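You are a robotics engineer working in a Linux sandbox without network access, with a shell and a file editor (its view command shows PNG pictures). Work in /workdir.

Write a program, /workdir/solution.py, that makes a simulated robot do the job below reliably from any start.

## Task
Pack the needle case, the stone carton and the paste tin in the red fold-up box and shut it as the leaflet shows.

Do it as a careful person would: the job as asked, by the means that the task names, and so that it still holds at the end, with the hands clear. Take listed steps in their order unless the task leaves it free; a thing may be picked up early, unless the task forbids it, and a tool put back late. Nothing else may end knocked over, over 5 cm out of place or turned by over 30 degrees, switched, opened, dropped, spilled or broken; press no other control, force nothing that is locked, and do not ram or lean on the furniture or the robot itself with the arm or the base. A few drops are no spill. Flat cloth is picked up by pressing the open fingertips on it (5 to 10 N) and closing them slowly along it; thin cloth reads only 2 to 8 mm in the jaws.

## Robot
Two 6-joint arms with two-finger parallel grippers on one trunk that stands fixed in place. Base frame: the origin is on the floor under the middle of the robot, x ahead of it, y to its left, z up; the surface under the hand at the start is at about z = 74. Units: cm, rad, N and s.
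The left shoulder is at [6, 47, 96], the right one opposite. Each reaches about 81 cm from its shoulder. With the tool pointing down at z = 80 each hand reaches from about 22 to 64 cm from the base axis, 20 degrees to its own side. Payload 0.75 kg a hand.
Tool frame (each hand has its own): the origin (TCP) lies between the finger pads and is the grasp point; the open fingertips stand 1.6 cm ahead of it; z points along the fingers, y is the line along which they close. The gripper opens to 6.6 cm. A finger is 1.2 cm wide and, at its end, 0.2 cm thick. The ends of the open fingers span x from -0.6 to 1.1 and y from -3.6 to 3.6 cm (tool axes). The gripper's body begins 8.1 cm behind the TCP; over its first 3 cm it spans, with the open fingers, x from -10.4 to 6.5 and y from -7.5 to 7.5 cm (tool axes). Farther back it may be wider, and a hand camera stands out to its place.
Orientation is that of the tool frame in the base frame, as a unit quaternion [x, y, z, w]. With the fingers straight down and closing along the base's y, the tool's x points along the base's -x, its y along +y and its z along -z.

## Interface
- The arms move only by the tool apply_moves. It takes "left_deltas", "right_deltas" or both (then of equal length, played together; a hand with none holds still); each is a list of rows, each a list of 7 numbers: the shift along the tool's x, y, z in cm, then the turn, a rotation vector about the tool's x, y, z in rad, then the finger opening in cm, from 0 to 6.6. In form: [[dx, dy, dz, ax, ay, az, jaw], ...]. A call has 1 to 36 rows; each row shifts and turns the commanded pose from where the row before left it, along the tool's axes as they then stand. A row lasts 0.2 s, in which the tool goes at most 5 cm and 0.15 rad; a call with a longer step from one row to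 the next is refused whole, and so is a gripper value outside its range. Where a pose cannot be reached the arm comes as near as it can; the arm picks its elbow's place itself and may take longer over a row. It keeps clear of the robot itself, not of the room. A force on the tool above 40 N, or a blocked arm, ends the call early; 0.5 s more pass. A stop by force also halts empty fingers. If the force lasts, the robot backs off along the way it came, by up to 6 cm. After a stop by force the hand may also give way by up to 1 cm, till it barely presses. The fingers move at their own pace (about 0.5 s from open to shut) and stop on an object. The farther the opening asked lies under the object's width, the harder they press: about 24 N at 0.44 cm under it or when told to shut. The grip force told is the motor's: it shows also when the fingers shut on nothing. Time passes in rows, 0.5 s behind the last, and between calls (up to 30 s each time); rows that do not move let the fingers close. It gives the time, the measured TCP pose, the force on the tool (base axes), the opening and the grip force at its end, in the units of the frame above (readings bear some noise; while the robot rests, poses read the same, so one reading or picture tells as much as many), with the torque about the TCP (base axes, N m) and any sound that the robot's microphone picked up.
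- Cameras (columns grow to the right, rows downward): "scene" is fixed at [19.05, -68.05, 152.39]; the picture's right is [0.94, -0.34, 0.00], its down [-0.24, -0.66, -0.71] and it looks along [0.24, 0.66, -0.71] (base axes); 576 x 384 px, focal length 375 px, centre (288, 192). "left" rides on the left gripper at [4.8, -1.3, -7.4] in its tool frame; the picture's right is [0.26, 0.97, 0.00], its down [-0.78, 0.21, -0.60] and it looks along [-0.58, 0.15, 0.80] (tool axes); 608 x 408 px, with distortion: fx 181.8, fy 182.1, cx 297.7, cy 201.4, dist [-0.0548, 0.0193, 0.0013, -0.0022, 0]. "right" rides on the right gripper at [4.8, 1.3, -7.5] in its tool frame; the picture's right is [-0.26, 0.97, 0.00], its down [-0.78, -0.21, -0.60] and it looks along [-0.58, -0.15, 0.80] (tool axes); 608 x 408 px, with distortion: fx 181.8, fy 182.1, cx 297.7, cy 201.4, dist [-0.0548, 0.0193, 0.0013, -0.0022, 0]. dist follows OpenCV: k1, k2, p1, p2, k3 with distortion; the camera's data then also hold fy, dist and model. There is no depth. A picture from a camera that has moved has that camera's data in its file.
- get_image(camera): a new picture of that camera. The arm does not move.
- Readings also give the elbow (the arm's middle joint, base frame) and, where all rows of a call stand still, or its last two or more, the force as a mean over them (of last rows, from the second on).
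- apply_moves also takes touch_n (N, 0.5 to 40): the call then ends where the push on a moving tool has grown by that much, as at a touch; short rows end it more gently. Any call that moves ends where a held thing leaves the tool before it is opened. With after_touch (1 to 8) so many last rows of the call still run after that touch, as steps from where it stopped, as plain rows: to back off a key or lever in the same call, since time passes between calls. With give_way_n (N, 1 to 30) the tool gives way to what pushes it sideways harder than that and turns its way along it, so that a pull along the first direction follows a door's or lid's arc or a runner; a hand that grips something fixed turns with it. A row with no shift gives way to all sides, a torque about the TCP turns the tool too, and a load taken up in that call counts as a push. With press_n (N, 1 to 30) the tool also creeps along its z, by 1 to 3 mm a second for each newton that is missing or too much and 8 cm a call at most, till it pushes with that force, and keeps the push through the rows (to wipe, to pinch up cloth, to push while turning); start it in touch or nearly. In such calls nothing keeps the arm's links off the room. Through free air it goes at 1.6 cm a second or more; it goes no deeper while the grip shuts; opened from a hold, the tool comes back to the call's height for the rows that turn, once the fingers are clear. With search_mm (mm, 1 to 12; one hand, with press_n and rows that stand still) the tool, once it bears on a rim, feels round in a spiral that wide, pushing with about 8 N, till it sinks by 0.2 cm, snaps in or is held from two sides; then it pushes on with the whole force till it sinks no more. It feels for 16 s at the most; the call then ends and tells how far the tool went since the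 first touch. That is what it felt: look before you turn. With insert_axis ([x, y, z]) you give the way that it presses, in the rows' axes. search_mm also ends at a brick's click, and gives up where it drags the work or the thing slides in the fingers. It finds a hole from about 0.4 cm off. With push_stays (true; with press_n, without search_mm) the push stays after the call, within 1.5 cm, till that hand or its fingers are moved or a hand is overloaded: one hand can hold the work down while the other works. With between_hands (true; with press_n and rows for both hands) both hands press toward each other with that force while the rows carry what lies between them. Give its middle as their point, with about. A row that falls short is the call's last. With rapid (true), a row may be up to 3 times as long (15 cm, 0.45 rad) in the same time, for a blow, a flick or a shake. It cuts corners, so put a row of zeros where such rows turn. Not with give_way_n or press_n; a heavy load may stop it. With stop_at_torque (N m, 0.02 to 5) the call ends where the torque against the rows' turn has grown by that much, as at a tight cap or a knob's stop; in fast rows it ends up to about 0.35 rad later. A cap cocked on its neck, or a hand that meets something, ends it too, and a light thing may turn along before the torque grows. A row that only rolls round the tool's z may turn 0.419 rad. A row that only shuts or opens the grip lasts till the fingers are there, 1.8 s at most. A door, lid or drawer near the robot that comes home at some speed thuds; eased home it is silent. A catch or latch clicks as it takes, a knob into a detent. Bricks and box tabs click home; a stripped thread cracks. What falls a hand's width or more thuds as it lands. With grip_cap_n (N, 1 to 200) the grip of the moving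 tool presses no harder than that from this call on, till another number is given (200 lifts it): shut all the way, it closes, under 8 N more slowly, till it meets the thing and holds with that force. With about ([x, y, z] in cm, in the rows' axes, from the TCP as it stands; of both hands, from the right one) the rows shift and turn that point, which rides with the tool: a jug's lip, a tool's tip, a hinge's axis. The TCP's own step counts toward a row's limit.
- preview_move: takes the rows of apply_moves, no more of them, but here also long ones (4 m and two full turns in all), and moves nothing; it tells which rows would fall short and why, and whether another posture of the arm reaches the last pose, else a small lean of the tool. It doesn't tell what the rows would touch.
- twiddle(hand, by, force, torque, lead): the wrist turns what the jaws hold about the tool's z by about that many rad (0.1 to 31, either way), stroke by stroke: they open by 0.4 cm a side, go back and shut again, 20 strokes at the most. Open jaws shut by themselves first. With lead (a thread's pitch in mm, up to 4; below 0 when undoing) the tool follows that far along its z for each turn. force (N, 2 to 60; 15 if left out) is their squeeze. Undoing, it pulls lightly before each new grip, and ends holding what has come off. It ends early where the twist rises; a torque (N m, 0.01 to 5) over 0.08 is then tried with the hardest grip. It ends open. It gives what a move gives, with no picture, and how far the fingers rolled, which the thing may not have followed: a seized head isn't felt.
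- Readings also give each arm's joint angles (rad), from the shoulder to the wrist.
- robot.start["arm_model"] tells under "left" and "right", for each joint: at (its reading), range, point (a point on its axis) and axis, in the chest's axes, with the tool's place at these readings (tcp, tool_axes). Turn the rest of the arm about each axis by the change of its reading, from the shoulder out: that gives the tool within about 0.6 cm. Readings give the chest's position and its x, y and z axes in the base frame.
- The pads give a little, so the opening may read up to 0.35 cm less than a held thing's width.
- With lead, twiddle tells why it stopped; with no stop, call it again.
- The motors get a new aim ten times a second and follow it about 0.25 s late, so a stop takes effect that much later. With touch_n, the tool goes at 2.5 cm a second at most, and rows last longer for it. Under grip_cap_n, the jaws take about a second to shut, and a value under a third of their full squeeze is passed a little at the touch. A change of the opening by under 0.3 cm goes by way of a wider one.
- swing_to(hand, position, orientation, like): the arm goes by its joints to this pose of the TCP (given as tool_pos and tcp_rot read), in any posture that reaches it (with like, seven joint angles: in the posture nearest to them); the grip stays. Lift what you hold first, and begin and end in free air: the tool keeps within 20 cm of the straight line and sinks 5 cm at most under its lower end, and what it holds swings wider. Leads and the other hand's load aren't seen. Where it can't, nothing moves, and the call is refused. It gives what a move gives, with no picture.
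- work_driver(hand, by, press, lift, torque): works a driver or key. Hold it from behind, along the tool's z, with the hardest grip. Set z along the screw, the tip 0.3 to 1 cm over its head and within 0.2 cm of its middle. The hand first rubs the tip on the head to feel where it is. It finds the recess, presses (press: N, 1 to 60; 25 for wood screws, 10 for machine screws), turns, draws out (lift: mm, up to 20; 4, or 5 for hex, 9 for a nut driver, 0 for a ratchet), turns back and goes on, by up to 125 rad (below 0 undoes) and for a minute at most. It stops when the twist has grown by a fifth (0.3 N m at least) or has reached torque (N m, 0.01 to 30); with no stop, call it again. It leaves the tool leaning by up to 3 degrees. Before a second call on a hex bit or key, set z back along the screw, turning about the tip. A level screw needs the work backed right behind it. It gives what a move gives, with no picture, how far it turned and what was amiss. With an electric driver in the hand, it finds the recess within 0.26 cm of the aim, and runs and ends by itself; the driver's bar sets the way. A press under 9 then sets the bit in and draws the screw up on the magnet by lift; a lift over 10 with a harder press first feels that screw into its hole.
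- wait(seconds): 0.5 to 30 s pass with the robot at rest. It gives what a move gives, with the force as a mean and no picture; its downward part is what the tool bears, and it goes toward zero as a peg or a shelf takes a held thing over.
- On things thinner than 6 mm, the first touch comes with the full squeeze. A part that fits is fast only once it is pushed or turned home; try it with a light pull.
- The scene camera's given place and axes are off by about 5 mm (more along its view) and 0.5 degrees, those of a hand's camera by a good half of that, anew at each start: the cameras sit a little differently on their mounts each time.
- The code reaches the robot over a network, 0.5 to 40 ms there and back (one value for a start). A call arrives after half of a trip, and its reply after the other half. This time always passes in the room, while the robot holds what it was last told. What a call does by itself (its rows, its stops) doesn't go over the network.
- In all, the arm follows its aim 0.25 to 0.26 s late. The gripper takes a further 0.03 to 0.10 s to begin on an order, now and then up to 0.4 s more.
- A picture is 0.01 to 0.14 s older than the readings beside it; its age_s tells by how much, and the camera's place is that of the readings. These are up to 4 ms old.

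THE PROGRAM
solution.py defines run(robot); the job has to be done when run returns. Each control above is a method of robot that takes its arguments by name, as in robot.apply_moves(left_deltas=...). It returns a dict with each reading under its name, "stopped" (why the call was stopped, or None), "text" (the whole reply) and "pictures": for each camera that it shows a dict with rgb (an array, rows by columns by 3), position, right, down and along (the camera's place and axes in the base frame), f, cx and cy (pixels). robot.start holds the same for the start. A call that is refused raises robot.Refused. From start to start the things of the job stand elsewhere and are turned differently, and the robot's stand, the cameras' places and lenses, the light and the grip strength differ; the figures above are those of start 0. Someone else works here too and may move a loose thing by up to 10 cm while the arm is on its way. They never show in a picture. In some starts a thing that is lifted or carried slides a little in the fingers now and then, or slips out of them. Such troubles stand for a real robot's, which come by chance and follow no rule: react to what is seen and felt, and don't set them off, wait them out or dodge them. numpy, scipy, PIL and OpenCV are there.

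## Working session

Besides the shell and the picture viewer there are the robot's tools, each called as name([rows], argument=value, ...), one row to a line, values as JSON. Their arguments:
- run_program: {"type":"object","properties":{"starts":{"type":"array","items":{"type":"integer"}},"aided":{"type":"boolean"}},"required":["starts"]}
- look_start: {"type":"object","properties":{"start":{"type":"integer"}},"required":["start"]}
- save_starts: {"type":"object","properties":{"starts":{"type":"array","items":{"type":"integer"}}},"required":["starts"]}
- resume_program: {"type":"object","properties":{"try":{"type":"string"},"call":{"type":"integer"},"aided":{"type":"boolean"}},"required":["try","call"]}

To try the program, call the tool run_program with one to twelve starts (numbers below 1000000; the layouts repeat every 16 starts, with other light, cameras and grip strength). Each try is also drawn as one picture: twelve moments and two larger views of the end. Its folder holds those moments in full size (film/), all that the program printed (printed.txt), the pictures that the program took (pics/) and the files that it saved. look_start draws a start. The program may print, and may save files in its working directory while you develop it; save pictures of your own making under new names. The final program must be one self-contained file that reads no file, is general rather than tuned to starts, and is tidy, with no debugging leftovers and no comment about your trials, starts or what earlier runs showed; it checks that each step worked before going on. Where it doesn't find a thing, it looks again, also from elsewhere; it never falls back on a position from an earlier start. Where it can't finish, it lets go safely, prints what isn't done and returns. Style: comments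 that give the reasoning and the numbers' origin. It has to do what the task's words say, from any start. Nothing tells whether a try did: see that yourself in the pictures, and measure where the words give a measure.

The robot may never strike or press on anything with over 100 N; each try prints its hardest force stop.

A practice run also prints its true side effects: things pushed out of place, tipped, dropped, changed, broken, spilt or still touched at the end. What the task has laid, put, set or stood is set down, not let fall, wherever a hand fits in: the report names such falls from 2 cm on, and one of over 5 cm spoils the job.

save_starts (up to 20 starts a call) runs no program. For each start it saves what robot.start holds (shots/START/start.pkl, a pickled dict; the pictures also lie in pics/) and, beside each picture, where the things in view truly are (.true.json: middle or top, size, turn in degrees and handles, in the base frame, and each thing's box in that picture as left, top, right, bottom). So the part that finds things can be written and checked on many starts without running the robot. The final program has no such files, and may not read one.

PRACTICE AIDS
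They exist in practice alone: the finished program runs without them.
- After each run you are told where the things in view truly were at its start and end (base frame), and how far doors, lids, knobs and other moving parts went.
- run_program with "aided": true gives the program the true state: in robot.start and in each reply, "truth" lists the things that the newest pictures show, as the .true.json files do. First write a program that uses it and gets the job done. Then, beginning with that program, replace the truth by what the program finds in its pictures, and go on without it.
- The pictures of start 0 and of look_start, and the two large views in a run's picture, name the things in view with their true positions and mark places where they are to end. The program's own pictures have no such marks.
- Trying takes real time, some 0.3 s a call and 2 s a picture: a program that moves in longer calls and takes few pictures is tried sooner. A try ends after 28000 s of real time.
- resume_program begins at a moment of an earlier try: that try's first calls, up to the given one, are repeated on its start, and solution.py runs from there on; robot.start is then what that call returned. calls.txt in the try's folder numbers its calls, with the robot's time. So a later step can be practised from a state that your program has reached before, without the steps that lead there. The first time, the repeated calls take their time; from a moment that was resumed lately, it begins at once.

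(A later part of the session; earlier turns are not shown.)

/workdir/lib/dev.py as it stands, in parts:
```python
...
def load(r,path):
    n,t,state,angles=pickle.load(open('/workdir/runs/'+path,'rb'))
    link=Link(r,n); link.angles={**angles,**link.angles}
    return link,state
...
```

```bash
cd /workdir && cat src/8_job.py; cat probe.py
```

```text
# ---------------------------------------------------------------------------------------------------- the job

def look(robot, box, cameras, *guesses):
    """Update the model from new pictures; each guess is {crease: angle} for a state that the box may be in."""
    pictures = [robot.picture(camera) for camera in cameras]
    if box.fit(pictures, guesses):
        return
    if None not in cameras:
        pictures.append(robot.picture())
    believed = box.place
    box.search(pictures)
    if not box.fit(pictures, guesses):
        box.place = believed
        raise Stuck("the box does not look as it should")


def leaflet_foot(picture, box):
    """The x at which the leaflet meets the table, told by its nearest red drawing, which lies up to 4 cm beyond."""
    red = (picture.from_above(picture.red) > 0.5) & ~footprint(flat_outlines(box.place), 2) & (MAP[..., 0] > 50)
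    red = cv2.morphologyEx(red.astype(np.uint8), cv2.MORPH_OPEN, np.ones((2, 2), np.uint8)) > 0
    return MAP[red][:, 0].min(initial=90) - 4


class Job:
    """The fore arm is the one at the front wall's end of the box, the aft arm the one at the lid's end."""
    # Where the box's origin is put along y (toward the fore arm), so that both arms reach what a stage needs.
    SIDES_Y, EARS_Y, CURL_Y, ROLL_Y, WINGS_Y = 7, 1, 9, 3, 9

    def __init__(self, link):
        self.robot = Robot(link)
        # The slots keep the things 1.8 cm from the wings and leave room for the opening fingers, in this order.
        self.items = [Item("needle case", (12.5, 3.4, 1.9), "blue", (-4.3, 0.2, 90)),
                      Item("stone carton", (8.5, 3.0, 2.0), "yellow", (2.5, 3.3, 0)),
                      Item("paste tin", (5.4, 5.4, 2.0), "green", (2.4, -2.4, 90))]

    def stages(self):
        return [("find the box and the things", self.survey), ("make room", self.make_room),
                ("fold up the sides", self.sides), ("fold in the ears", self.ears),
                ("crease the front wall", self.crease_front), ("lock the front wall", self.lock_front),
                ("fold the lid's wings", self.wings), ("pack the things", self.pack),
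                ("raise the back wall and fold the flap", self.back_and_flap), ("shut the lid", self.lid)]

    def until(self, done, action, *args):
        """Do something, up to four times, till the pictures bear it out."""
        for _ in range(4):
            try:
                action(*args)
            except Stuck as trouble:
                print("Trying again:", trouble)
                self.let_go()
                self.look_afresh()
            if done():
                return
            dev.say("NOT DONE", action.__name__, args)  # dev
        raise Stuck("four attempts did not do it")

    def let_go(self):
        """Take all force off, open the jaws a little, draw back and park."""
        robot = self.robot
        for arm in robot.arms:
            T = arm.goal
            robot.move(arm, (T, arm.jaw, NO_PUSH), (T, min(OPEN, arm.width + 1.5)), T, T, backed(T, 2))
            rise(robot, arm, 14)
        robot.travel({arm: parked(arm) for arm in robot.arms})

    def look_afresh(self):
        """After a mishap any crease that has been worked on may stand elsewhere."""
        angles = self.box.angles
        look(self.robot, self.box, [*self.robot.arms, None], {n: a for n, a in angles.items() if abs(a) > 3})

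    def inspect(self, ys, *guesses, height=12):
        """Look at the box with each hand of {arm: y} standing over that place on its middle line."""
        points = {arm: self.box.at(0, y) for arm, y in ys.items()}
        self.robot.travel({arm: raised(pressing_pose(arm, p, least_tilt(arm, [p], 14)), height)
                           for arm, p in points.items()})
        look(self.robot, self.box, list(ys), *guesses)

    def work_place(self, y, edge=None, far=False):
        """Where the box should lie for a stage; with `edge`, for lifting its far or near edge, that far out.

        A finger beside the near edge needs the table under it (x = 25.7 or more is safe) and the gripper has to
        clear the platform (edge at 23.2 or more); beside the far edge it needs 1.8 cm before the leaflet.
        """
        x = min(38.3, self.foot - 13.6) if edge is None else min(26.5 + edge, self.foot - 1.8 - edge)
        if edge and not far:
            x = max(x, 23.2 + edge)
        return vec(x, y * self.fore.side, self.box.place[2] + wrapped(self.yaw - self.box.place[2]))

    def bring(self, place):
        """Slide the box to a place, unless it is there."""
        box, hands = self.box, {self.fore: 0, self.aft: 19}
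        for slack in (1, 1, 1.3, 2):
            # Only across the table is the room scarce.
            if (np.abs(place - box.place) < slack * vec(0.5 if self.foot < 58 else 0.9, 1.5, 3)).all():
                return
            drag(self.robot, box, place - box.place, hands)
            look(self.robot, box, hands)
        raise Stuck("the box does not slide to where it is wanted")

    def survey(self):
        robot = self.robot
        self.box = box = calibrate(robot)
        # The box is turned the shorter way round till it lies along the table; `near` is the sign of its near side.
        self.near = 1 if cos(box.place[2]) < 0 else -1
        self.yaw = 180 if self.near > 0 else 0
        self.fore, self.aft = robot.arms[::self.near]
        pictures = [robot.picture(camera) for camera in (None, *robot.arms)]
        self.foot = leaflet_foot(pictures[0], box)
        dev.say("   foot", self.foot)  # dev
        for item in self.items:
            find_item(robot, item, pictures)

    def needed_room(self):
        """Map of what the blank will slide over, and of the lane in which a hand scoops up the front wall."""
        stops = [self.box.place, self.work_place(self.SIDES_Y, SIDE_X + SIDE), self.work_place(self.EARS_Y),
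                 self.work_place(self.CURL_Y)]
        outlines = [outline for place in [stops[0]] + between(stops, 8) for outline in flat_outlines(place)]
        return footprint(outlines + [carry(lying(*stops[-1]), [(-3, 0, 0), (3, 0, 0), (3, -28, 0), (-3, -28, 0)])], 2)

    def others(self, item):
        return [other for other in self.items if other is not item]

    def set_aside(self, item):
        """Carry a thing to the nearest free place at an end of the table."""
        taken = self.needed_room() | footprint([other.outline_at(other.place) for other in self.others(item)], 2.5)
        places = [vec(x, y * np.sign(item.place[1]), yaw)
                  for x in range(30, 52, 2) for y in range(33, 48, 2) for yaw in (0, 90)]
        for place in sorted(places, key=lambda place: item.apart(place, item.place)):
            x, y = np.abs(item.outline_at(place)).T
            if (x.min() > 27 and y.max() < 50 and not (footprint([item.outline_at(place)], 1) & taken).any()
                    and plan_grasp(self.robot, self.box, item, self.others(item), place)):
                return move_item(self.robot, self.box, item, self.others(item), place)
        raise Stuck(f"there is no free place for the {item.name}")

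    def make_room(self):
        for item in self.items:
            def clear():
                return not (footprint([item.outline_at(item.place)]) & self.needed_room()).any()

            if not clear():
                self.until(clear, self.set_aside, item)

    def fold_pair(self, kind, far_arm, y, middle, crease, width, final, force):
        """Fold up the two sides or the two wings. Each hand keeps to its own half of the box.

        Each panel is first pinned while the rest of the box is tipped up about its crease, which leaves it standing
        10 to 15 degrees off the table; from there a pad can sweep it over.
        """
        robot, box, near = self.robot, self.box, self.near
        hands = {near: robot.other(far_arm), -near: far_arm}

        def tip(s, name):
            self.bring(self.work_place(y, crease + width, far=s == near))
            C = box.crease(name, middle, inward=True)
            hold_down(robot, hands[s], box.at(s * (crease + 0.62 * width), middle), 20, 5 * C[:3, 0], 30)
            heave(robot, hands[-s], C, 2 * crease + width, 47)
            robot.lift([hands[s]], 9)
            other = kind + SIGN[-s]
            look(robot, box, robot.arms, {name: 14, other: box.angles[other]}, {name: 0})

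        def fold(s, name):
            self.bring(self.work_place(y, crease + width, far=s != near))
            stagger = 2 * box.way(0, 1)[1] * hands[s].side      # each hand a little toward its own shoulder
            C = box.crease(name, middle + stagger)
            hold_down(robot, hands[-s], box.at(-4.5 * s, middle - stagger), 20, 4 * C[:3, 0])
            sweep(robot, hands[s], C, width, box.angles[name], final, force)
            robot.lift([hands[-s]], 9)
            ears = {end + SIGN[s]: -10 for end in ("front ear", "back ear") if kind == "side"}
            look(robot, box, robot.arms, {name: 88, **ears}, {name: 55}, {name: box.angles[name]})

        for action, order, least in ((tip, (near, -near), 7), (fold, (-near, near), 78)):
            for s in order:
                name = kind + SIGN[s]
                self.until(lambda: box.angles[name] > least, action, s, name)

    def sides(self):
        self.fold_pair("side", self.fore, self.SIDES_Y, 0, SIDE_X, SIDE, 158, 8)

    def wings(self):
        self.fold_pair("wing", self.aft, self.WINGS_Y, 22, WING_X, WING, 150, 5)

    def ears(self):
        robot, box = self.robot, self.box

        def fold(end, arm, holder, hold_y, view_y, least):
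            self.bring(self.work_place(self.EARS_Y))
            robot.travel({arm: raised(pressing_pose(arm, box.at(0, view_y), 14), 12)})
            hold_down(robot, holder, box.at(0, hold_y), 15)
            names = [end + sign for sign in "+-" if box.angles[end + sign] <= least]
            for name in names:
                # The front ears get caught in the front wall. Those at the back have to stand square by
                # themselves, or the lid's wings would come down on them; so they are folded much further.
                if end == "front ear":
                    twist_ear(robot, arm, box, name, 142, 6)
                else:
                    twist_ear(robot, arm, box, name, 115, 1)
                    squeeze_ear(robot, arm, box, name)
            robot.lift([holder], 10)
            self.inspect({arm: view_y, holder: hold_y}, *({name: a} for name in names for a in (box.angles[name], 55, 0)))

        for end, *how, least in (("front ear", self.fore, self.aft, 12, -16, 68),
                                 ("back ear", self.aft, self.fore, -6, 16, 78)):
            self.until(lambda: min(box.angles[end + sign] for sign in "+-") > least, fold, end, *how, least)

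    def crease_front(self):
        robot, box, fore, aft, angles = self.robot, self.box, self.fore, self.aft, self.box.angles

        def lift_edge():
            # The strip is short and stiff, so it takes more force than the whole box did.
            robot.travel({fore: raised(pressing_pose(fore, box.at(0, -18), 14), 10)})
            hold_down(robot, aft, box.at(0, 3), 27, 7 * box.way(0, -1), 34)
            look(robot, box, [fore])
            heave(robot, fore, box.crease("top"), INNER + TOP_Y - INNER_Y, 72, (12, 16, 16), (0, 8, 16))
            robot.lift([aft], 10)
            self.inspect({fore: -26}, {"top": 10, "inner": 8}, {"top": 0, "inner": 0}, height=6)

        def curl():
            self.bring(self.work_place(self.CURL_Y))
            robot.travel({fore: raised(pressing_pose(fore, box.at(0, -24), 14), 10)})
            hold_down(robot, aft, box.at(0, 3), tilt=34)
            look(robot, box, [fore])
            before = {name: angles[name] for name in ("front", "top", "inner")}
            curl_front(robot, fore, aft, box)
            self.inspect({fore: -20, aft: 6}, {name: angles[name] for name in before}, before, height=14)

        self.until(lambda: angles["top"] + angles["inner"] > 10, lift_edge)
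        self.until(lambda: angles["front"] > 15 and angles["top"] + angles["inner"] > 45, curl)

    def lock_front(self):
        robot, box, fore, aft, angles = self.robot, self.box, self.fore, self.aft, self.box.angles

        def roll():
            self.bring(self.work_place(self.ROLL_Y))
            hold_down(robot, aft, box.at(2 * self.near, 3), 20, 4 * box.way(0, -1), 34)
            for name in ("side+", "side-"):
                if angles[name] < 84:
                    nudge_side(robot, fore, box, name)
            rise(robot, fore, 14)
            self.inspect({fore: -20}, height=14)
            roll_front(robot, fore, aft, box, self.near)
            # Unless its tabs hold it, the wall springs back by 30 degrees or so.
            locked = {"front": 90, "top": 85, "inner": 95, "front ear+": 90, "front ear-": 90, "side+": 88, "side-": 88}
            self.inspect({fore: -18, aft: 8}, locked, {"front": 58, "top": 45, "inner": 65})

        self.until(lambda: angles["front"] > 80 and angles["top"] + angles["inner"] > 160, roll)

    def pack(self):
        robot, box = self.robot, self.box

        def slot(item):
            x, y, yaw = item.slot
            return vec(*box.at(x * self.near, y)[:2], box.place[2] + yaw)

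        def put(item):
            if not plan_grasp(robot, box, item, self.others(item), slot(item)):
                self.set_aside(item)
            move_item(robot, box, item, self.others(item), slot(item))

        self.until(lambda: True, self.bring, self.work_place(self.ROLL_Y))
        for item in self.items:
            self.until(lambda: item.apart(item.place, slot(item)) < 1.0, put, item)

    def back_and_flap(self):
        robot, box, fore, aft, angles = self.robot, self.box, self.fore, self.aft, self.box.angles

        def look_at_lid(*guesses):
            robot.travel({aft: raised(pressing_pose(aft, box.at(0, 36), 40), 20)})
            look(robot, box, [aft, None], *guesses)

        def hold():
            if fore.goal[2, 3] > TABLE_Z + 7:
                self.inspect({fore: -16, aft: 30}, height=20 if angles["back"] > 5 else 12)
                grip_front(robot, fore, box)

        def back():
            hold()
            raise_back(robot, aft, box, self.near)
            look_at_lid(*({"back": a, "lid": 0} for a in range(4, 45, 8)))

        def flap():
            hold()
            fold_flap(robot, aft, box)
            look_at_lid(*({"back": a, "lid": 3, "flap": b} for a in (20, 28, 36) for b in (65, 20)))

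        self.until(lambda: angles["back"] + angles["lid"] > 17, back)
        self.until(lambda: angles["flap"] > 50, flap)
        robot.move(fore, (fore.goal, 3.2, NO_PUSH), fore.goal, fore.goal, raised(fore.goal, 8))

    def lid(self):
        robot, box, angles = self.robot, self.box, self.box.angles

        def shut():
            shut_lid(robot, self.fore, self.aft, box)
            robot.wait(5)       # a lid that does not hold has opened by then
            states = [(90, 90, 90), (85, 82, 70), (75, 65, 65), (55, 50, 65), (50, 25, 65)]
            self.inspect({self.fore: -18, self.aft: 18}, *(dict(zip(("back", "lid", "flap"), s)) for s in states),
                         height=20)

        self.until(lambda: angles["back"] > 82 and angles["back"] + angles["lid"] > 175, shut)


def run(robot):
    job = Job(robot)
    stages = job.stages()
    for number, (_, stage) in enumerate(stages):
        try:
            stage()
        except (Stuck, robot.Refused) as trouble:
            print(f"Stopped: {trouble}. Not done: " + "; ".join(text for text, _ in stages[number:]) + ".")
            break
    else:
        print("The three things are packed and the box is shut.")
    try:
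        job.let_go()
    except (Stuck, robot.Refused) as trouble:
        print("The hands could not be parked:", trouble)
"""Development probes: truth against estimates, snapshots, checkpoints."""
import pickle, time, traceback, numpy as np, cv2
np.set_printoptions(precision=2,suppress=True,linewidth=200)
SHORT={'right side':'side+','left side':'side-','right back ear':'back ear+','left back ear':'back ear-','right front ear':'front ear+','left front ear':'front ear-','back wall':'back','front wall':'front','wall top':'top','inner wall':'inner','lid':'lid','lid flap':'flap','right lid wing':'wing+','left lid wing':'wing-'}
AB=lambda n:n.replace('front ear','fe').replace('back ear','be').replace('side','s').replace('wing','w')
LINK=None; JOB=None; SNAP=False; SNAPS=[]; FITS=[]
class Link:
    def __init__(s,r,n=0):
        s.r=r; s.start=r.start; s.Refused=r.Refused; s.n=n; s.angles={}; s.box=None; s.things={}; s.t=r.start.get('t',0); s.last=r.start; s.age={}; s.take(r.start); s.log=[]
    def take(s,rep):
        for t in rep.get('truth',[]) or []:
            n=t['name']
            if n=='red fold-up box': s.box=t
            elif n[16:] in SHORT: s.angles[SHORT[n[16:]]]=t['now']; s.age[SHORT[n[16:]]]=s.t
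            else: s.things[n]=t
    def __getattr__(s,name):
        if name.startswith('__') or name=='r': raise AttributeError(name)
        f=getattr(s.r,name)
        def call(**kw):
            s.n+=1
            rep=f(**kw); s.t=rep.get('t',s.t)
            if name=='get_image': s.take(rep)
            else:
                s.last=rep
                extra=[l[:130] for l in rep['text'].split('\n') if not l.startswith(('left_','right_','t:','chest','left joints','right joints','stops so far'))]
                if extra: print('   [%d t=%.0f]'%(s.n,s.t),extra)
                s.log.append((s.n,s.t,name,{a.name:(a.goal.copy(),a.actual.copy(),a.width,a.push.copy(),rep.get(a.name+'_wrist_force'),rep[a.name+'_joint angles']) for a in JOB.robot.arms}))
            return rep
        return call
def say(*a): print(*a)
shown={}
def truth():
    out=' '.join('%s=%.0f'%(AB(k),v) for k,v in LINK.angles.items() if abs(v-shown.get(k,0))>=2 and LINK.age.get(k)==LINK.t)
    shown.update({k:v for k,v in LINK.angles.items() if abs(v-shown.get(k,0))>=2})
    return out
def fitted(box,pictures,frames,place,angles,pro,contra):
    if LINK is None: return
    import full
    s='  LOOK #%d t=%.0f votes %.0f/%.0f at %s'%(LINK.n,LINK.t,pro,contra,np.round(place,1))
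    if LINK.box:
        s+=' err %.1f %.1f %.0f | '%(*(place[:2]-LINK.box['centre'][:2]),full.wrapped(place[2]-LINK.box['yaw']))
        est={**box.angles,**angles}; out=[]
        for k,v in LINK.angles.items():
            if abs(v-est[k])>4 or abs(v-shown.get(k,0))>=3:
                out.append('%s %.0f(%.0f%s)'%(AB(k),est[k],v,'' if LINK.age.get(k)==LINK.t else '?')); shown[k]=v
        s+=' '.join(out)
    else: s+=' '+' '.join('%s %.0f'%(AB(k),v) for k,v in angles.items())
    print(s)
    ims=[overlay(p,f,'#%d'%LINK.n) for p,f in zip(pictures,frames)]
    cv2.imwrite('fit_%03d.jpg'%LINK.n,np.hstack([cv2.resize(i,(608,408)) for i in ims]))
    pickle.dump(dict(place=box.place,angles=dict(box.angles),cams=[p.place for p in pictures],n=LINK.n,true=(LINK.box,dict(LINK.angles))),open('fit_%03d.pkl'%LINK.n,'wb'))
def overlay(p,frames,label):
    import full
    im=np.clip(p.rgb[:,:,::-1],0,255).astype(np.uint8).copy()
    idx,uv,n,alone,sh=full.visible_rim(p,frames)
    if len(idx):
        off,clear=full.find_edges(p,uv,n,alone,3)
        for q,a,o,c in zip(uv,alone,off,clear):
            col=((0,255,0) if a else (255,255,0)) if c>0 and abs(o)<1.2 else (255,0,255)
            cv2.circle(im,tuple(int(v) for v in np.round(q*8)),8,col,-1,cv2.LINE_AA,3)
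    if p.size[0]>600: im=im[::-1,::-1].copy()
    cv2.putText(im,label,(5,20),0,.6,(0,255,0),2)
    return im
def item(it,misfit):
    if LINK is None: return
    import full
    t=LINK.things.get(it.name); s='  ITEM #%d %s %s %.2f%s'%(LINK.n,it.name[:6],np.round(it.place,1),misfit,'' if it.size==it.flat_size else ' ON SIDE')
    if t: s+=' err %.1f %.1f %.0f z %.1f tilt %s'%(*(it.place[:2]-t['centre'][:2]),0 if it.round else full.wrapped(it.place[2]-t['yaw'],180),t['centre'][2]-74,t['tilt'])
    print(s)
def snap(label,arm,force=False):
    if not (SNAP or force): return ''
    c=arm.name if arm else 'scene'
    im=LINK.get_image(camera=c)['pictures'][c]['rgb'][:,:,::-1].copy()
    if arm: im=im[::-1,::-1].copy()
    cv2.putText(im,'#%d %s'%(LINK.n,label),(5,20),0,.6,(0,255,0),2); SNAPS.append(im); cv2.imwrite('snap_%03d.jpg'%LINK.n,im)
    print('     snap',label,'#%d'%LINK.n,truth())
def tip(s,label,snap=False):
    a=s.arm; F=LINK.last.get(a.name+'_mean force',LINK.last[a.name+'_wrist_force'])
    print('    .',label,s.tip(),'w',a.width,'F',np.round(s.C[:3,:3].T@F),'tilt',s.tilt)
    if snap: globals()['snap'](label,a if snap is True else snap)
def sheet(ims,cols,out='/workdir/v/a.png',sc=1):
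    H=max(i.shape[0] for i in ims);W=max(i.shape[1] for i in ims)
    ims=[np.pad(i,((0,H-i.shape[0]),(0,W-i.shape[1]),(0,0))) for i in ims]
    while len(ims)%cols: ims.append(np.zeros_like(ims[0]))
    im=np.vstack([np.hstack(ims[i:i+cols]) for i in range(0,len(ims),cols)])
    cv2.imwrite(out,im if sc==1 else cv2.resize(im,None,fx=sc,fy=sc,interpolation=cv2.INTER_AREA))
def runner(ck=None,last=99,snaps=(),body=None):
    """Run the stages from a checkpoint on, up to stage `last`; snapshots in the stages `snaps`."""
    def run(r):
        global LINK,JOB,SNAP
        import full,sys,os
        out=sys.stdout; sys.stdout=open('log.txt','w',buffering=1); t0=time.time()
        first=0; SNAPS.clear(); shown.clear()
        if ck:
            n,first,JOB,angles=pickle.load(open('/workdir/runs/'+ck,'rb')); LINK=Link(r,n); LINK.angles=angles; JOB.robot.link=LINK
        else: LINK=Link(r); JOB=full.Job(LINK)
        result='ok'
        try:
            if body: SNAP=True; body(JOB)
            else:
              for k,(text,stage) in enumerate(JOB.stages()):
                if not first<=k<=last: continue
                SNAP=k in snaps
                print('STAGE',k,text,'#%d t=%.0f real %.0f'%(LINK.n,LINK.t,time.time()-t0))
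                stage(); save(k+1)
              if last>20: JOB.let_go()
        except Exception: result=traceback.format_exc()[-700:]; print(result)
        print('END #%d t=%.0f real %.0f'%(LINK.n,LINK.t,time.time()-t0))
        pickle.dump(LINK.log,open('log.pkl','wb')); sys.stdout=out; print(result)
    return run
def save(k,name=None):
    JOB.robot.link=None; pickle.dump((LINK.n,k,JOB,LINK.angles),open('ck_%s.pkl'%(name or k),'wb')); JOB.robot.link=LINK
    print('CHECKPOINT',name or k,'call',LINK.n)
```

```bash
cd /workdir && cat src/5_calibration.py src/6_items.py; ls runs/052_start5 runs/052_start14 | head -120
```

```text
# ---------------------------------------------------------------------------------------------------- calibration

def parked(arm):
    """High at the arm's own end of the table, out of the way and looking toward the middle."""
    return pose(tool_axes(-UP, vec(0.6 * arm.side, 1, 0)), (34, 38 * arm.side, 100))


def viewpoints(arm, middle):
    """Poses that show `middle` from places well apart in all three wrist joints, drawn in where the reach needs it."""
    out = unit((middle - arm.kin.shoulder) * [1, 1, 0])
    across = np.cross(UP, out)
    for swerve, roll, height, tilt in ((0, 0, 24, 15), (28, -55, 20, 20), (-25, 10, 17, 32),
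                                       (-20, 75, 22, 10), (10, -110, 15, 30), (5, 30, 13, 10)):
        along = -UP + out * tan(tilt) + across * arm.side * tan(swerve)
        R = tool_axes(along, across) @ about(UP, roll * arm.side)
        gaze = R @ vec(-0.12, 0, 1)
        T = pose(R, middle + gaze * height / gaze[2])
        for _ in range(40):
            # The robot's own platform ends at x = 18, and the gripper is 9 cm wide on either side.
            if arm.reaches(T, margin=0.2) and T[0, 3] > 27:
                yield T
                break
            T = pose(R, T[:3, 3] + (AHEAD if T[0, 3] <= 27 else -out))


def camera_over_blank(picture, guess, unsure):
    """The camera's pose in the flat blank's frame and its covariance."""
    def frames_for(x):
        return [panel_frames(inverse(nudged(guess, x)), {})]

    # Uncalibrated, a hand camera looks up to 6 degrees past where it is thought to.
    starts, spread = [np.zeros(6)], [2, 2, 2, 6, 6, 6]
    if unsure:
        starts += [vec(0, 0, 0, a, b, c) for a in (-6, 0, 6) for b in (-6, 0, 6) for c in (-5, 5)]
    fits = [fit_edges([picture], frames_for, x, spread, (24, 16, 10, 6, 3), starts[0]) for x in starts]
    x = max(fits, key=lambda fit: fit[2])[0]
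    x, covariance, matched = fit_edges([picture], frames_for, x, spread, (4, 3, 2), starts[0])
    dev.say("   camera", round(matched), x)  # dev
    return nudged(guess, x), covariance


def finger_corners(arm):
    """Per open finger, in the tool frame: a point up its front edge, the tip's two corners, one up its back edge."""
    return [np.array([(1.1, y * (1.22 if y * arm.side < 0 else 1.21), 0.3), (0.89, y, 1.6),
                      (-0.14, y, 1.6), (-0.84, y * 1.075, 0.3)]) for y in (-OPEN / 2, OPEN / 2)]


def see_fingertips(arm, pictures):
    """Pixels of the four tip corners. The fingers are what stays dark in all pictures of the hand's camera."""
    bright = np.percentile([np.exp(p.shade) for p in pictures], 75, axis=0).astype(np.float32)
    shifts = np.array([(a, b) for a in range(-22, 23) for b in range(-22, 23)], float)
    steps = np.arange(-5, 5.01, 0.25)

    def along_edges(corners):
        for a, b in zip(corners, corners[1:]):
            normal = unit(vec(b[1] - a[1], a[0] - b[0]))
            normal *= np.sign(((a + b) / 2 - corners.mean(axis=0)) @ normal)
            yield a + np.linspace(0.18, 0.85, 12)[:, None] * (b - a), normal

    found = []
    for finger in finger_corners(arm):
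        # Shift the nominal outline to where it is darkest within, then fit a line to each edge and cross them.
        corners = pictures[0].pixels(carry(inverse(arm.mount), finger))
        score = sum(np.minimum(np.log(sample(bright, P + shifts[:, None] + 2.5 * n)
                                      / sample(bright, P + shifts[:, None] - 2.5 * n)), 0.8).sum(axis=1)
                    for P, n in along_edges(corners))
        corners = corners + shifts[np.argmax(score)]
        for _ in range(3):
            lines = []
            for P, n in along_edges(corners):
                profile = sample(bright, P[:, None] + steps[None, :, None] * n)
                rise = profile[:, 6:] - profile[:, :-6]
                rise = np.maximum(rise - 0.5 * rise.max(axis=1, keepdims=True), 0)
                edge = P + ((rise @ steps[3:-3]) / (rise.sum(axis=1) + 1e-9))[:, None] * n
                dx, dy, x, y = cv2.fitLine(edge.astype(np.float32), cv2.DIST_HUBER, 0, 0.01, 0.01).ravel()
                lines.append(vec(dy, -dx, dx * y - dy * x))
            for k in (0, 1):
                crossing = np.cross(lines[k], lines[k + 1])
                corners[[3 * k, 1 + k]] += crossing[:2] / crossing[2] - corners[1 + k]
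        found.append(corners[1:3])
    return np.vstack(found)


def solve_calibration(sightings, tips, blank):
    """The blank's place, six joint offsets and six of the camera's mount per arm, and the rms miss in sigmas.

    `sightings` is {arm: [(joints, camera's pose in the blank's frame, covariance), ...]}.
    """
    def misses(x):
        box, out = lying(*x[:3]), [(x[:3] - blank) / [1, 1, 0.7]]
        for arm, own in zip(sightings, x[3:].reshape(-1, 12)):
            mount = nudged(arm.mount, own[6:])
            # The wrist's readings are off by some degrees; a camera sits some millimetres off its place.
            out.append(own / [1.5, 1.5, 1.5, 5, 3, 5, 0.25, 0.25, 0.25, 0.4, 0.4, 0.4])
            for joints, camera, covariance in sightings[arm]:
                d = difference(camera, inverse(box) @ arm.kin.forward(joints + np.radians(own[:6])) @ mount)
                slack = np.diag([0.06] * 3 + [0.2] * 3) ** 2        # play in the joints
                out.append(np.linalg.solve(np.linalg.cholesky(covariance + slack), d))
            if arm in tips:
                picture, pixels = tips[arm]
                corners = np.vstack([finger[1:3] for finger in finger_corners(arm)])
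                out.append((picture.pixels(carry(inverse(mount), corners)) - pixels).ravel() / 0.7)
        return np.concatenate(out)

    fit = least_squares(misses, np.r_[blank, np.zeros(12 * len(sightings))], loss="soft_l1", f_scale=2.0)
    return fit.x[:3], fit.x[3:].reshape(-1, 12), np.sqrt(np.mean(fit.fun ** 2))


def locate_blank(robot):
    """The flat blank's place and the fixed camera's picture; the hand cameras help where that shows too little."""
    scene = robot.picture()
    blank, seen = find_flat_blank([scene])
    if seen < 0.6:
        blank, seen = find_flat_blank([scene] + [robot.picture(arm) for arm in robot.arms])
    if seen < 0.3:
        raise Stuck("no camera shows the flat box")
    dev.say("   blank", blank, seen)  # dev
    view = inverse(scene.place)
    return fit_edges([scene], lambda x: [panel_frames(view @ lying(*x), {})], blank, [2, 2, 4], (8, 5, 3))[0], scene


def calibrate(robot):
    """Find the errors of both arms and all cameras, with the flat blank as the target. Gives the box."""
    for arm in robot.arms:
        robot.swing(arm, parked(arm))
    blank, scene = locate_blank(robot)
    for _ in range(3):
        sightings, tips = {}, {}
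        for arm in robot.arms:
            pictures, sightings[arm], own, seen_at = [], [], np.zeros(12), blank
            for T in viewpoints(arm, carry(lying(*blank), (0, 3, 0))):
                robot.travel({arm: T})
                pictures.append(robot.picture(arm))
                guess = arm.kin.forward(arm.joints + np.radians(own[:6])) @ nudged(arm.mount, own[6:])
                seen = camera_over_blank(pictures[-1], inverse(lying(*seen_at)) @ guess, len(pictures) < 3)
                sightings[arm].append((arm.joints, *seen))
                seen_at, (own,), _ = solve_calibration({arm: sightings[arm]}, {}, blank)
            tips[arm] = pictures[0], see_fingertips(arm, pictures)
            robot.travel({arm: parked(arm)})
        place, found, miss = solve_calibration(sightings, tips, blank)
        dev.say("   calibration", place, found, miss)  # dev
        # It counts only if the blank has not been moved meanwhile.
        before, (blank, scene) = blank, locate_blank(robot)
        if np.linalg.norm(blank[:2] - before[:2]) < 0.5 and abs(wrapped(blank[2] - before[2])) < 1.5 and miss < 1.5:
            break
    else:
        raise Stuck("the pictures of the flat box do not agree with each other")
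    for arm, own in zip(robot.arms, found):
        motor = arm.motor_joints(arm.goal)
        arm.offsets, arm.mount = np.radians(own[:6]), nudged(arm.mount, own[6:])
        arm.goal = arm.kin.forward(motor + arm.offsets)
    guess = inverse(lying(*place)) @ scene.place
    error = fit_edges([scene], lambda x: [panel_frames(inverse(nudged(guess, x)), {})], np.zeros(6),
                      [0.7, 0.7, 1.2, 0.6, 0.6, 0.6], (8, 5, 3, 2))[0]
    robot.scene_place = nudged(scene.place, error)
    return Box(place)
# ---------------------------------------------------------------------------------------------------- the things

def tint(picture, colour):
    """How far each pixel is from the table's colour toward that colour: 0 on the table, 1 on solid print."""
    table = np.median(picture.rgb[picture.light > 0.99], axis=0).astype(np.float32)
    r, g, b = cv2.split(np.log(picture.rgb / table + 0.06))
    # Each test is a ratio of two channels, scaled by what the print gives. The last terms shut out the dark robot.
    if colour == "blue":
        return np.minimum((b - r) / 0.75, (b - g) / 0.4) * (b > -1.1)
    if colour == "green":
        return np.minimum((g - r) / 0.55, (g - b) / 0.2) * (g > -1.3)
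    return np.minimum((g - b) / 0.65, (r - b) / 0.8) * (r > -1.0) * (r - g < 0.5)


class Item:
    """A thing to pack. Its own frame has x along its length and the origin under its middle."""
    DIRECTIONS = np.array([(cos(a), sin(a)) for a in range(0, 360, 10)])

    def __init__(self, name, size, colour, slot):
        self.name, self.colour, self.slot = name, colour, vec(*slot)
        self.size = self.flat_size = size
        self.round = size[0] == size[1]
        self.place = None

    def outline(self, size):
        if self.round:
            return self.DIRECTIONS * size[0] / 2
        return np.array([(1, 1), (-1, 1), (-1, -1), (1, -1)]) * size[:2] / 2

    def outline_at(self, place):
        return self.outline(self.size) @ about(UP, place[2])[:2, :2].T + place[:2]

    def pixels(self, picture, floor):
        """The patch of its colour that lies on the table within the arms' reach, or None."""
        strength = tint(picture, self.colour)
        # The rim round the white label is thin and blurs to a faint tint. So faint pixels make up the patches,
        # and the one with the most solid colour is taken.
        faint = (strength > 0.22).astype(np.uint8)
        pixels = np.argwhere(faint)[:, ::-1]
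        x, y, _ = picture.on_level(pixels, TABLE_Z + floor + 1).T
        pixels = pixels[(x > 15) & (x < 78) & (abs(y) < 68)]
        rows, columns = pixels[:, 1], pixels[:, 0]
        patch = cv2.connectedComponents(cv2.dilate(faint, np.ones((3, 3), np.uint8)))[1][rows, columns]
        solid = np.bincount(patch, strength[rows, columns] > 0.55, minlength=1)
        return pixels[patch == solid.argmax()] if solid.max() >= 8 else None

    def measure(self, picture, floor=0.0):
        """Its place, its size as it lies and the misfit in cm, if it is `floor` above the table; None if unseen.

        Outline and patch are compared by how far they extend in each direction, so the label does not matter.
        """
        pixels = self.pixels(picture, floor)
        if pixels is None:
            return None
        extent = pixels @ self.DIRECTIONS.T
        whole = picture.inside(pixels[extent.argmax(axis=0)])      # directions that the frame does not cut
        extent = extent.max(axis=0)
        middle = picture.on_level(pixels, TABLE_Z + floor + 1).mean(axis=0)
        scale = carry(inverse(picture.place), middle)[2] / picture.focal[0]

        def misses(x, size):
            corners = np.vstack([np.insert(self.outline(size), 2, floor + z, axis=1) for z in (0, size[2])])
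            beyond = (picture.project(carry(lying(*x), corners)) @ self.DIRECTIONS.T).max(axis=0) - extent
            return scale * np.where(whole, beyond, np.minimum(beyond, 0))

        # A box that was dropped may have come to lie on its narrow side, but that is the less likely reading.
        length, width, height = self.flat_size
        fits = []
        for size, doubt in [(self.flat_size, 0)] + [((length, height, width), 0.08)] * (not self.round):
            for yaw in (0,) if self.round else (0, 60, 120):
                fit = least_squares(misses, vec(*middle[:2], yaw), args=(size,), x_scale=(1, 1, 10),
                                    loss="soft_l1", f_scale=0.15)
                fits.append((fit.x, size, np.sqrt(np.mean(fit.fun ** 2)) + doubt + 0.3 * np.mean(~whole)))
        return min(fits, key=lambda fit: fit[2])

    def see(self, pictures):
        """Take its place from the picture that it fits best; gives the misfit, infinite if none shows it."""
        fits = [fit for fit in map(self.measure, pictures) if fit]
        if not fits:
            return np.inf
        self.place, self.size, misfit = min(fits, key=lambda fit: fit[2])
        dev.item(self, misfit)  # dev
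        return misfit

    def apart(self, a, b):
        """How far its ends move from the place a to the place b."""
        swing = 0 if self.round else abs(wrapped(a[2] - b[2], 180))
        return np.linalg.norm(a[:2] - b[:2]) + self.size[0] / 2 * sin(swing)

    @property
    def opening(self):
        return min(OPEN, self.size[1] + 1.8)

    def grasp(self, tilt, lean=0):
        """Tool pose in its frame: jaws across it, the fingertips' lowest corner 0.5 cm above the table."""
        R = about(AHEAD, lean) @ tool_axes(vec(sin(tilt), 0, -cos(tilt)), LEFT)
        return with_tip(R, UP * (0.5 + TIP_HALF * abs(sin(tilt)) + self.opening / 2 * abs(sin(lean))))


def find_item(robot, item, pictures=()):
    """Find it in the given pictures, else look again from one pair of places after another."""
    best = (item.see(pictures), item.place, item.size)
    for x, y in ((34, 38), (46, 44), (28, 48), (46, 22), (28, 22)):
        if best[0] < 0.8:
            break
        robot.travel({arm: pose(parked(arm)[:3, :3], (x, y * arm.side, 100)) for arm in robot.arms})
        misfit = item.see([robot.picture(camera) for camera in (*robot.arms, None)])
        best = min(best, (misfit, item.place, item.size), key=lambda entry: entry[0])
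    if best[0] == np.inf:
        raise Stuck(f"no camera shows the {item.name}")
    _, item.place, item.size = best


OVER_THINGS, OVER_WALLS = 2.6, 6.0      # heights at which a thing is carried: the others are 2 high, the walls 5.1


def carrying_way(item, box, start, end, grasp):
    """Tool poses that carry it from one place to another, low except near the box's walls."""
    steps = int(max(np.linalg.norm(end[:2] - start[:2]) / 1.5, abs(end[2] - start[2]) / 10)) + 1
    places = [start] + between([start, end], steps)
    corners = [np.abs((item.outline_at(p) - box.at(0, 10)[:2]) @ box.frame[:2, :2]) for p in places]
    near = [box.angles["side+"] > 30 and (c.min(axis=0) < (13, 23)).all() for c in corners]
    return [raised(lying(*p) @ grasp, OVER_WALLS if any(near[max(k - 1, 0):k + 2]) else OVER_THINGS)
            for k, p in enumerate(places)]


def plan_grasp(robot, box, item, others, target):
    """The most upright grasp with which one arm gets it to `target`: arm, start, end, tilt and lean; or None."""
    choices = []
    for arm in robot.arms:
        for swing in range(0, 360, 30 if item.round else 180):
            start = item.place + vec(0, 0, swing)
            fingers = carry(lying(*start), [(0, s * (item.opening / 2 + 0.5), 0) for s in (1, -1)])[:, :2]
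            room = min(-cv2.pointPolygonTest(other.outline_at(other.place).astype(np.float32), tuple(finger), True)
                       for other in others for finger in fingers)
            cost = (20 * max(0, 1.5 - room) + 2 * gap(arm.goal, lying(*start) @ item.grasp(0))[1]
                    + np.linalg.norm(start[:2] - arm.kin.shoulder[:2]))
            for half_turns in (0, 1, -1):
                roll = wrapped(target[2] - start[2], 180) + 180 * half_turns
                # Tilted by more than 12 degrees the wrong way, the bracket behind the gripper would meet the walls.
                choices += [(cost + 0.02 * abs(roll) + 0.5 * abs(tilt) + 1.5 * abs(lean),
                             arm, start, vec(*target[:2], start[2] + roll), tilt, lean)
                            for tilt in (0, 10, -10, 19, 28) for lean in (0, 7, -7, 14, -14)]
    for _, arm, start, end, tilt, lean in sorted(choices, key=lambda choice: choice[0]):
        T = lying(*start) @ item.grasp(tilt, lean)
        if (arm.reaches(T, raised(T, 10), lying(*end) @ item.grasp(tilt, lean))
                and arm.reaches(*carrying_way(item, box, start, end, item.grasp(tilt, lean)))):
            return arm, start, end, tilt, lean
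    return None


def rise(robot, arm, height):
    if arm.goal[2, 3] < TABLE_Z + height:
        robot.move(arm, raised(arm.goal, TABLE_Z + height - arm.goal[2, 3]), speed=12)


def move_item(robot, box, item, others, target):
    """Pick it up, set it down at `target` (x, y, yaw) and see where it has come to lie."""
    # It may be moved while the hand is on its way, so the hand goes down only once it is seen to have stayed.
    height, arm = 10, None
    for _ in range(8):
        if arm and height == 10:
            rise(robot, arm, 12)
        plan = plan_grasp(robot, box, item, others, target)
        if not plan:
            raise Stuck(f"no hand reaches the {item.name}")
        arm, start, end, tilt, lean = plan
        arm.jaw, goals = OPEN, {arm: raised(lying(*start) @ item.grasp(tilt, lean), height)}
        robot.travel({**goals, robot.other(arm): parked(robot.other(arm))})
        misfit = item.see([robot.picture(arm)])
        if misfit == np.inf:
            rise(robot, arm, 12)
            find_item(robot, item)
        shift = item.apart(item.place, start) + misfit
        if height < 10 and shift < 1.2:
            break
        height = 3.5 if shift < 3 else 10
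    else:
        raise Stuck(f"the {item.name} does not show clearly enough to be grasped")
    start = vec(*item.place[:2], start[2] + (0 if item.round else wrapped(item.place[2] - start[2], 180)))
    T = lying(*start) @ item.grasp(tilt, lean)
    robot.move(arm, (raised(T, 2), item.opening), T, (T, 0.0), T, T, speed=6)

    def check_hold():
        # The pads give by up to 0.35 cm.
        if not -0.7 < arm.width - item.size[1] < 0.5:
            raise Stuck(f"the {item.name} is not in the jaws")

    check_hold()
    # Between the pads it rights itself to the hand's lean, so the lean is taken out on the way.
    grasp = raised(item.grasp(tilt), arm.actual[2, 3] - (lying(*start) @ item.grasp(tilt))[2, 3])
    way, upright = (carrying_way(item, box, start, end, g) for g in (item.grasp(tilt, lean), grasp))
    way = [blend(A, B, k / (len(way) - 1)) for k, (A, B) in enumerate(zip(way, upright))]
    robot.move(arm, raised(T, 0.8), *way, speed=10, go_on=False)
    check_hold()
    # It may have slid in the fingers.
    height = way[-1][2, 3] - (lying(*end) @ grasp)[2, 3]
    sag = arm.actual[2, 3] - way[-1][2, 3]
    held = item.measure(robot.picture(arm), height + sag)
    dev.say("   held", held, end, sag)  # dev
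    if held and held[2] < 0.4 and item.apart(held[0], end) < 3:
        yaw = end[2] + (0 if item.round else wrapped(held[0][2] - end[2], 180))
        grasp = inverse(raised(lying(*held[0][:2], yaw), height + sag)) @ arm.actual
    T = raised(lying(*end) @ grasp, CARD * (height > OVER_THINGS + 1))
    robot.move(arm, raised(T, height - CARD), raised(T, 0.2), speed=6, go_on=False)
    robot.lower_to(arm, T, 0.2)
    T = arm.goal
    robot.move(arm, (T, min(OPEN, item.size[1] + 0.9)), T, T, raised(T, 3), raised(T, 6), (raised(T, 9), OPEN))
    if item.see([robot.picture(arm)]) > 1:
        find_item(robot, item)
runs/052_start14:
calls.txt
ck_1.pkl
ck_2.pkl
film
film.png
fit_050.jpg
fit_050.pkl
fit_058.jpg
fit_058.pkl
fit_080.jpg
fit_080.pkl
fit_101.jpg
fit_101.pkl
fit_107.jpg
fit_107.pkl
fit_113.jpg
fit_113.pkl
fit_122.jpg
fit_122.pkl
log.pkl
log.txt
pics
printed.txt
snap_075.jpg
snap_097.jpg
solution.py

runs/052_start5:
calls.txt
ck_1.pkl
ck_2.pkl
ck_3.pkl
film
film.png
fit_061.jpg
fit_061.pkl
fit_067.jpg
fit_067.pkl
fit_075.jpg
fit_075.pkl
fit_081.jpg
fit_081.pkl
fit_087.jpg
fit_087.pkl
fit_095.jpg
fit_095.pkl
fit_101.jpg
fit_101.pkl
fit_109.jpg
fit_109.pkl
fit_127.jpg
fit_127.pkl
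fit_133.jpg
fit_133.pkl
fit_139.jpg
fit_139.pkl
fit_153.jpg
fit_153.pkl
fit_165.jpg
fit_165.pkl
fit_177.jpg
fit_177.pkl
log.pkl
log.txt
pics
printed.txt
snap_123.jpg
snap_149.jpg
snap_161.jpg
snap_173.jpg
solution.py
```

```bash
cd /workdir && sed -n '60,112p' runs/052_start5/calls.txt | cut -c1-260; python3 - <<'E'
import pickle,numpy as np
np.set_printoptions(precision=2,suppress=True,linewidth=200)
L=pickle.load(open('runs/052_start5/log.pkl','rb'))
for n,t,name,d in L:
    if 62<=n<=72 or 110<=n<=120:
        print(n,round(t),name)
        for k,(g,a,w,p,F,q) in d.items(): print('   ',k,'goal',g[:3,3],'z',g[:3,2],'x',g[:3,0],'act',a[:3,3],w,p,F)
E
```

```text
60 113.8 s get_image
61 113.8 s get_image
62 114.8 s apply_moves
63 117.8 s apply_moves
64 120.5 s apply_moves
65 123.5 s apply_moves
66 123.5 s get_image
67 123.5 s get_image
68 125.2 s apply_moves
69 127.1 s apply_moves
70 128.8 s apply_moves
71 129.5 s apply_moves
72 132.3 s apply_moves
73 132.3 s get_image
74 132.3 s get_image
75 132.3 s get_image
76 135.9 s apply_moves
77 138.9 s apply_moves
78 141.6 s apply_moves
79 144.6 s apply_moves
80 144.6 s get_image
81 144.6 s get_image
82 145.6 s apply_moves
83 148.6 s apply_moves
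84 151.3 s apply_moves
85 154.2 s apply_moves
86 154.2 s get_image
87 154.3 s get_image
88 156.1 s apply_moves
89 158.0 s apply_moves
90 160.0 s apply_moves
91 160.7 s apply_moves
92 163.4 s apply_moves
93 163.4 s get_image
94 163.5 s get_image
95 163.5 s get_image
96 166.9 s apply_moves
97 169.9 s apply_moves
98 172.6 s apply_moves
99 175.5 s apply_moves
100 175.5 s get_image
101 175.6 s get_image
102 177.3 s apply_moves
103 179.2 s apply_moves
104 181.1 s apply_moves
105 181.8 s apply_moves
106 184.6 s apply_moves
107 184.6 s get_image
108 184.6 s get_image
109 184.7 s get_image
110 188.9 s apply_moves
111 192.3 s apply_moves
112 195.4 s apply_moves
62 115 apply_moves
    left goal [40.16  6.39 85.03] z [ 0.   -0.17 -0.98] x [ 0.    0.98 -0.17] act [39.13  6.77 86.32] 0.0 [0. 0. 0.] [-6.5, 5.8, -0.5]
    right goal [ 38.3  -12.33  85.03] z [ 0.    0.17 -0.98] x [ 0.   -0.98 -0.17] act [ 39.25 -12.05  86.09] 0.0 [0. 0. 0.] [6.9, 5.5, -1.3]
63 118 apply_moves
    left goal [40.16  6.39 76.18] z [ 0.   -0.17 -0.98] x [ 0.    0.98 -0.17] act [40.14  6.52 85.91] 0.0 [  0.   0. -14.] [5.4, -7.3, 22.0]
    right goal [ 38.3  -12.33  76.18] z [ 0.    0.17 -0.98] x [ 0.   -0.98 -0.17] act [ 37.99 -12.33  84.8 ] 0.0 [  0.   0. -14.] [5.8, 5.0, 13.3]
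64 120 apply_moves
    left goal [39.23  6.9  76.18] z [ 0.   -0.17 -0.98] x [ 0.    0.98 -0.17] act [40.13  6.55 76.11] 0.0 [ -3.1    1.72 -14.  ] [11.3, -7.6, 5.5]
    right goal [ 39.23 -11.9   76.18] z [ 0.    0.17 -0.98] x [ 0.   -0.98 -0.17] act [ 37.87 -12.17  75.88] 0.0 [  3.11   1.42 -14.  ] [-12.3, -4.7, 18.0]
65 124 apply_moves
    left goal [39.23  6.9  86.18] z [ 0.   -0.17 -0.98] x [ 0.    0.98 -0.17] act [39.2   7.33 76.07] 0.0 [0. 0. 0.] [0.1, 0.9, -4.0]
    right goal [ 39.23 -11.9   86.18] z [ 0.    0.17 -0.98] x [ 0.   -0.98 -0.17] act [ 38.71 -11.75  75.95] 0.0 [0. 0. 0.] [0.5, 0.3, -3.9]
68 125 apply_moves
    left goal [39.23  6.9  86.18] z [ 0.   -0.17 -0.98] x [ 0.    0.98 -0.17] act [39.25  7.12 86.53] 0.0 [0. 0. 0.] [1.5, -1.2, 0.1]
    right goal [27.72  7.01 85.14] z [-0.    0.5  -0.87] x [ 0.   -0.87 -0.5 ] act [ 39.32 -11.89  86.22] 0.0 [0. 0. 0.] [5.4, 4.9, -3.2]
69 127 apply_moves
    left goal [41.39  9.59 88.8 ] z [ 0.03 -0.16 -0.99] x [-0.02  0.99 -0.16] act [41.44  9.27 86.83] 0.0 [0. 0. 0.] [-1.1, -0.6, -4.3]
    right goal [40.36 -7.21 84.77] z [ 0.04  0.3  -0.95] x [-0.11 -0.95 -0.3 ] act [40.36 -7.21 84.77] 0.0 [0. 0. 0.] [4.5, 4.0, -1.4]
70 129 apply_moves
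    left goal [41.39  9.59 88.8 ] z [ 0.03 -0.16 -0.99] x [-0.02  0.99 -0.16] act [41.43  9.75 88.58] 1.51 [0. 0. 0.] [1.5, -0.5, -3.8]
    right goal [40.27 -7.81 86.67] z [ 0.04  0.3  -0.95] x [-0.11 -0.95 -0.3 ] act [40.35 -7.32 84.69] 0.0 [0. 0. 0.] [5.8, 5.5, -2.3]
71 130 apply_moves
    left goal [41.39  9.59 88.8 ] z [ 0.03 -0.16 -0.99] x [-0.02  0.99 -0.16] act [41.48  9.7  88.75] 1.51 [0. 0. 0.] [1.1, -1.6, -4.1]
    right goal [40.27 -7.81 88.  ] z [ 0.04  0.3  -0.95] x [-0.11 -0.95 -0.3 ] act [40.39 -8.16 87.14] 1.51 [0. 0. 0.] [0.1, 1.3, -3.9]
72 132 apply_moves
    left goal [ 34.  38. 100.] z [-0.  0. -1.] x [-0.86  0.51  0.  ] act [41.48  9.7  88.75] 1.51 [0. 0. 0.] [6.8, -1.6, -0.3]
    right goal [ 34. -38. 100.] z [-0. -0. -1.] x [-0.86 -0.51  0.  ] act [40.57 -8.09 88.48] 1.51 [0. 0. 0.] [6.4, 1.6, 1.1]
110 189 apply_moves
    left goal [ 34.  38. 100.] z [-0.  0. -1.] x [-0.86  0.51  0.  ] act [33.97 37.84 99.63] 1.51 [0. 0. 0.] [4.7, -0.3, -1.2]
    right goal [27.59  6.71 85.14] z [ 0.    0.5  -0.87] x [-0.   -0.87 -0.5 ] act [ 33.72 -38.16 100.42] 1.51 [0. 0. 0.] [-3.2, -7.1, 1.4]
111 192 apply_moves
    left goal [ 34.  38. 100.] z [-0.  0. -1.] x [-0.86  0.51  0.  ] act [33.85 38.04 99.66] 1.51 [0. 0. 0.] [2.1, -1.0, -0.3]
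    right goal [27.59  6.71 76.29] z [ 0.    0.5  -0.87] x [ 0.   -0.87 -0.5 ] act [27.32  6.69 85.45] 0.0 [  5.    -0.12 -20.  ] [-5.4, 1.9, 15.7]
112 195 apply_moves
    left goal [51.38  6.9  84.26] z [-0.11 -0.4  -0.91] x [-0.02  0.91 -0.4 ] act [33.79 38.05 99.61] 1.51 [0. 0. 0.] [-10.4, 8.4, 1.2]
    right goal [27.59  6.71 76.29] z [ 0.    0.5  -0.87] x [ 0.   -0.87 -0.5 ] act [27.14  6.58 76.2 ] 0.0 [  5.    -0.12 -20.  ] [-5.3, 1.4, 15.6]
113 197 apply_moves
    left goal [51.38  6.9  77.16] z [-0.11 -0.4  -0.91] x [-0.02  0.91 -0.4 ] act [50.84  6.32 83.74] 6.55 [0. 0. 0.] [2.0, -0.7, 2.5]
    right goal [27.59  6.71 76.29] z [ 0.    0.5  -0.87] x [ 0.   -0.87 -0.5 ] act [27.23  6.64 76.26] 0.0 [  5.    -0.12 -20.  ] [-5.7, 0.9, 14.0]
114 198 apply_moves
    left goal [51.38  6.9  76.88] z [-0.11 -0.4  -0.91] x [-0.02  0.91 -0.4 ] act [50.53  6.25 76.62] 6.55 [0. 0. 0.] [-4.3, 4.3, 5.4]
    right goal [27.59  6.71 76.29] z [ 0.    0.5  -0.87] x [ 0.   -0.87 -0.5 ] act [27.23  6.64 76.26] 0.0 [  5.    -0.12 -20.  ] [-5.7, 0.7, 14.3]
115 199 apply_moves
    left goal [51.38  6.9  76.63] z [-0.11 -0.4  -0.91] x [-0.02  0.91 -0.4 ] act [50.54  6.22 76.57] 6.55 [0. 0. 0.] [-6.4, 5.2, 6.9]
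    right goal [27.59  6.71 76.29] z [ 0.    0.5  -0.87] x [ 0.   -0.87 -0.5 ] act [27.23  6.64 76.26] 0.0 [  5.    -0.12 -20.  ] [-4.3, 0.9, 14.3]
116 199 apply_moves
    left goal [51.38  6.9  76.49] z [-0.11 -0.4  -0.91] x [-0.02  0.91 -0.4 ] act [50.55  6.19 76.44] 6.5 [0. 0. 0.] [-11.0, 8.6, 9.0]
    right goal [27.59  6.71 76.29] z [ 0.    0.5  -0.87] x [ 0.   -0.87 -0.5 ] act [27.34  6.6  76.26] 0.0 [  5.    -0.12 -20.  ] [-5.6, 0.6, 13.6]
117 200 apply_moves
    left goal [51.38  6.9  76.35] z [-0.11 -0.4  -0.91] x [-0.02  0.91 -0.4 ] act [50.63  6.16 76.44] 6.53 [0. 0. 0.] [-11.6, 8.2, 8.2]
    right goal [27.59  6.71 76.29] z [ 0.    0.5  -0.87] x [ 0.   -0.87 -0.5 ] act [27.34  6.6  76.26] 0.0 [  5.    -0.12 -20.  ] [-5.1, 0.3, 13.5]
118 201 apply_moves
    left goal [51.38  6.9  76.25] z [-0.11 -0.4  -0.91] x [-0.02  0.91 -0.4 ] act [50.68  6.14 76.38] 6.5 [0. 0. 0.] [-12.5, 10.0, 8.6]
    right goal [27.59  6.71 76.29] z [ 0.    0.5  -0.87] x [ 0.   -0.87 -0.5 ] act [27.34  6.6  76.26] 0.0 [  5.    -0.12 -20.  ] [-5.1, 1.3, 14.3]
119 202 apply_moves
    left goal [51.38  6.9  76.25] z [-0.11 -0.4  -0.91] x [-0.02  0.91 -0.4 ] act [50.82  6.   76.29] 6.53 [0. 0. 0.] [2.4, -0.8, 5.5]
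    right goal [27.59  6.71 76.29] z [ 0.    0.5  -0.87] x [ 0.   -0.87 -0.5 ] act [27.45  6.55 76.26] 0.0 [  5.    -0.12 -20.  ] [-4.9, 1.5, 14.9]
120 203 apply_moves
    left goal [51.1   6.91 76.11] z [-0.11 -0.4  -0.91] x [-0.02  0.91 -0.4 ] act [51.21  6.16 76.15] 5.54 [-12.     0.29  -3.  ] [26.3, -9.9, 3.6]
    right goal [27.59  6.71 76.29] z [ 0.    0.5  -0.87] x [ 0.   -0.87 -0.5 ] act [27.46  6.54 76.25] 0.0 [  5.    -0.12 -20.  ] [-8.5, 0.1, 17.1]
```

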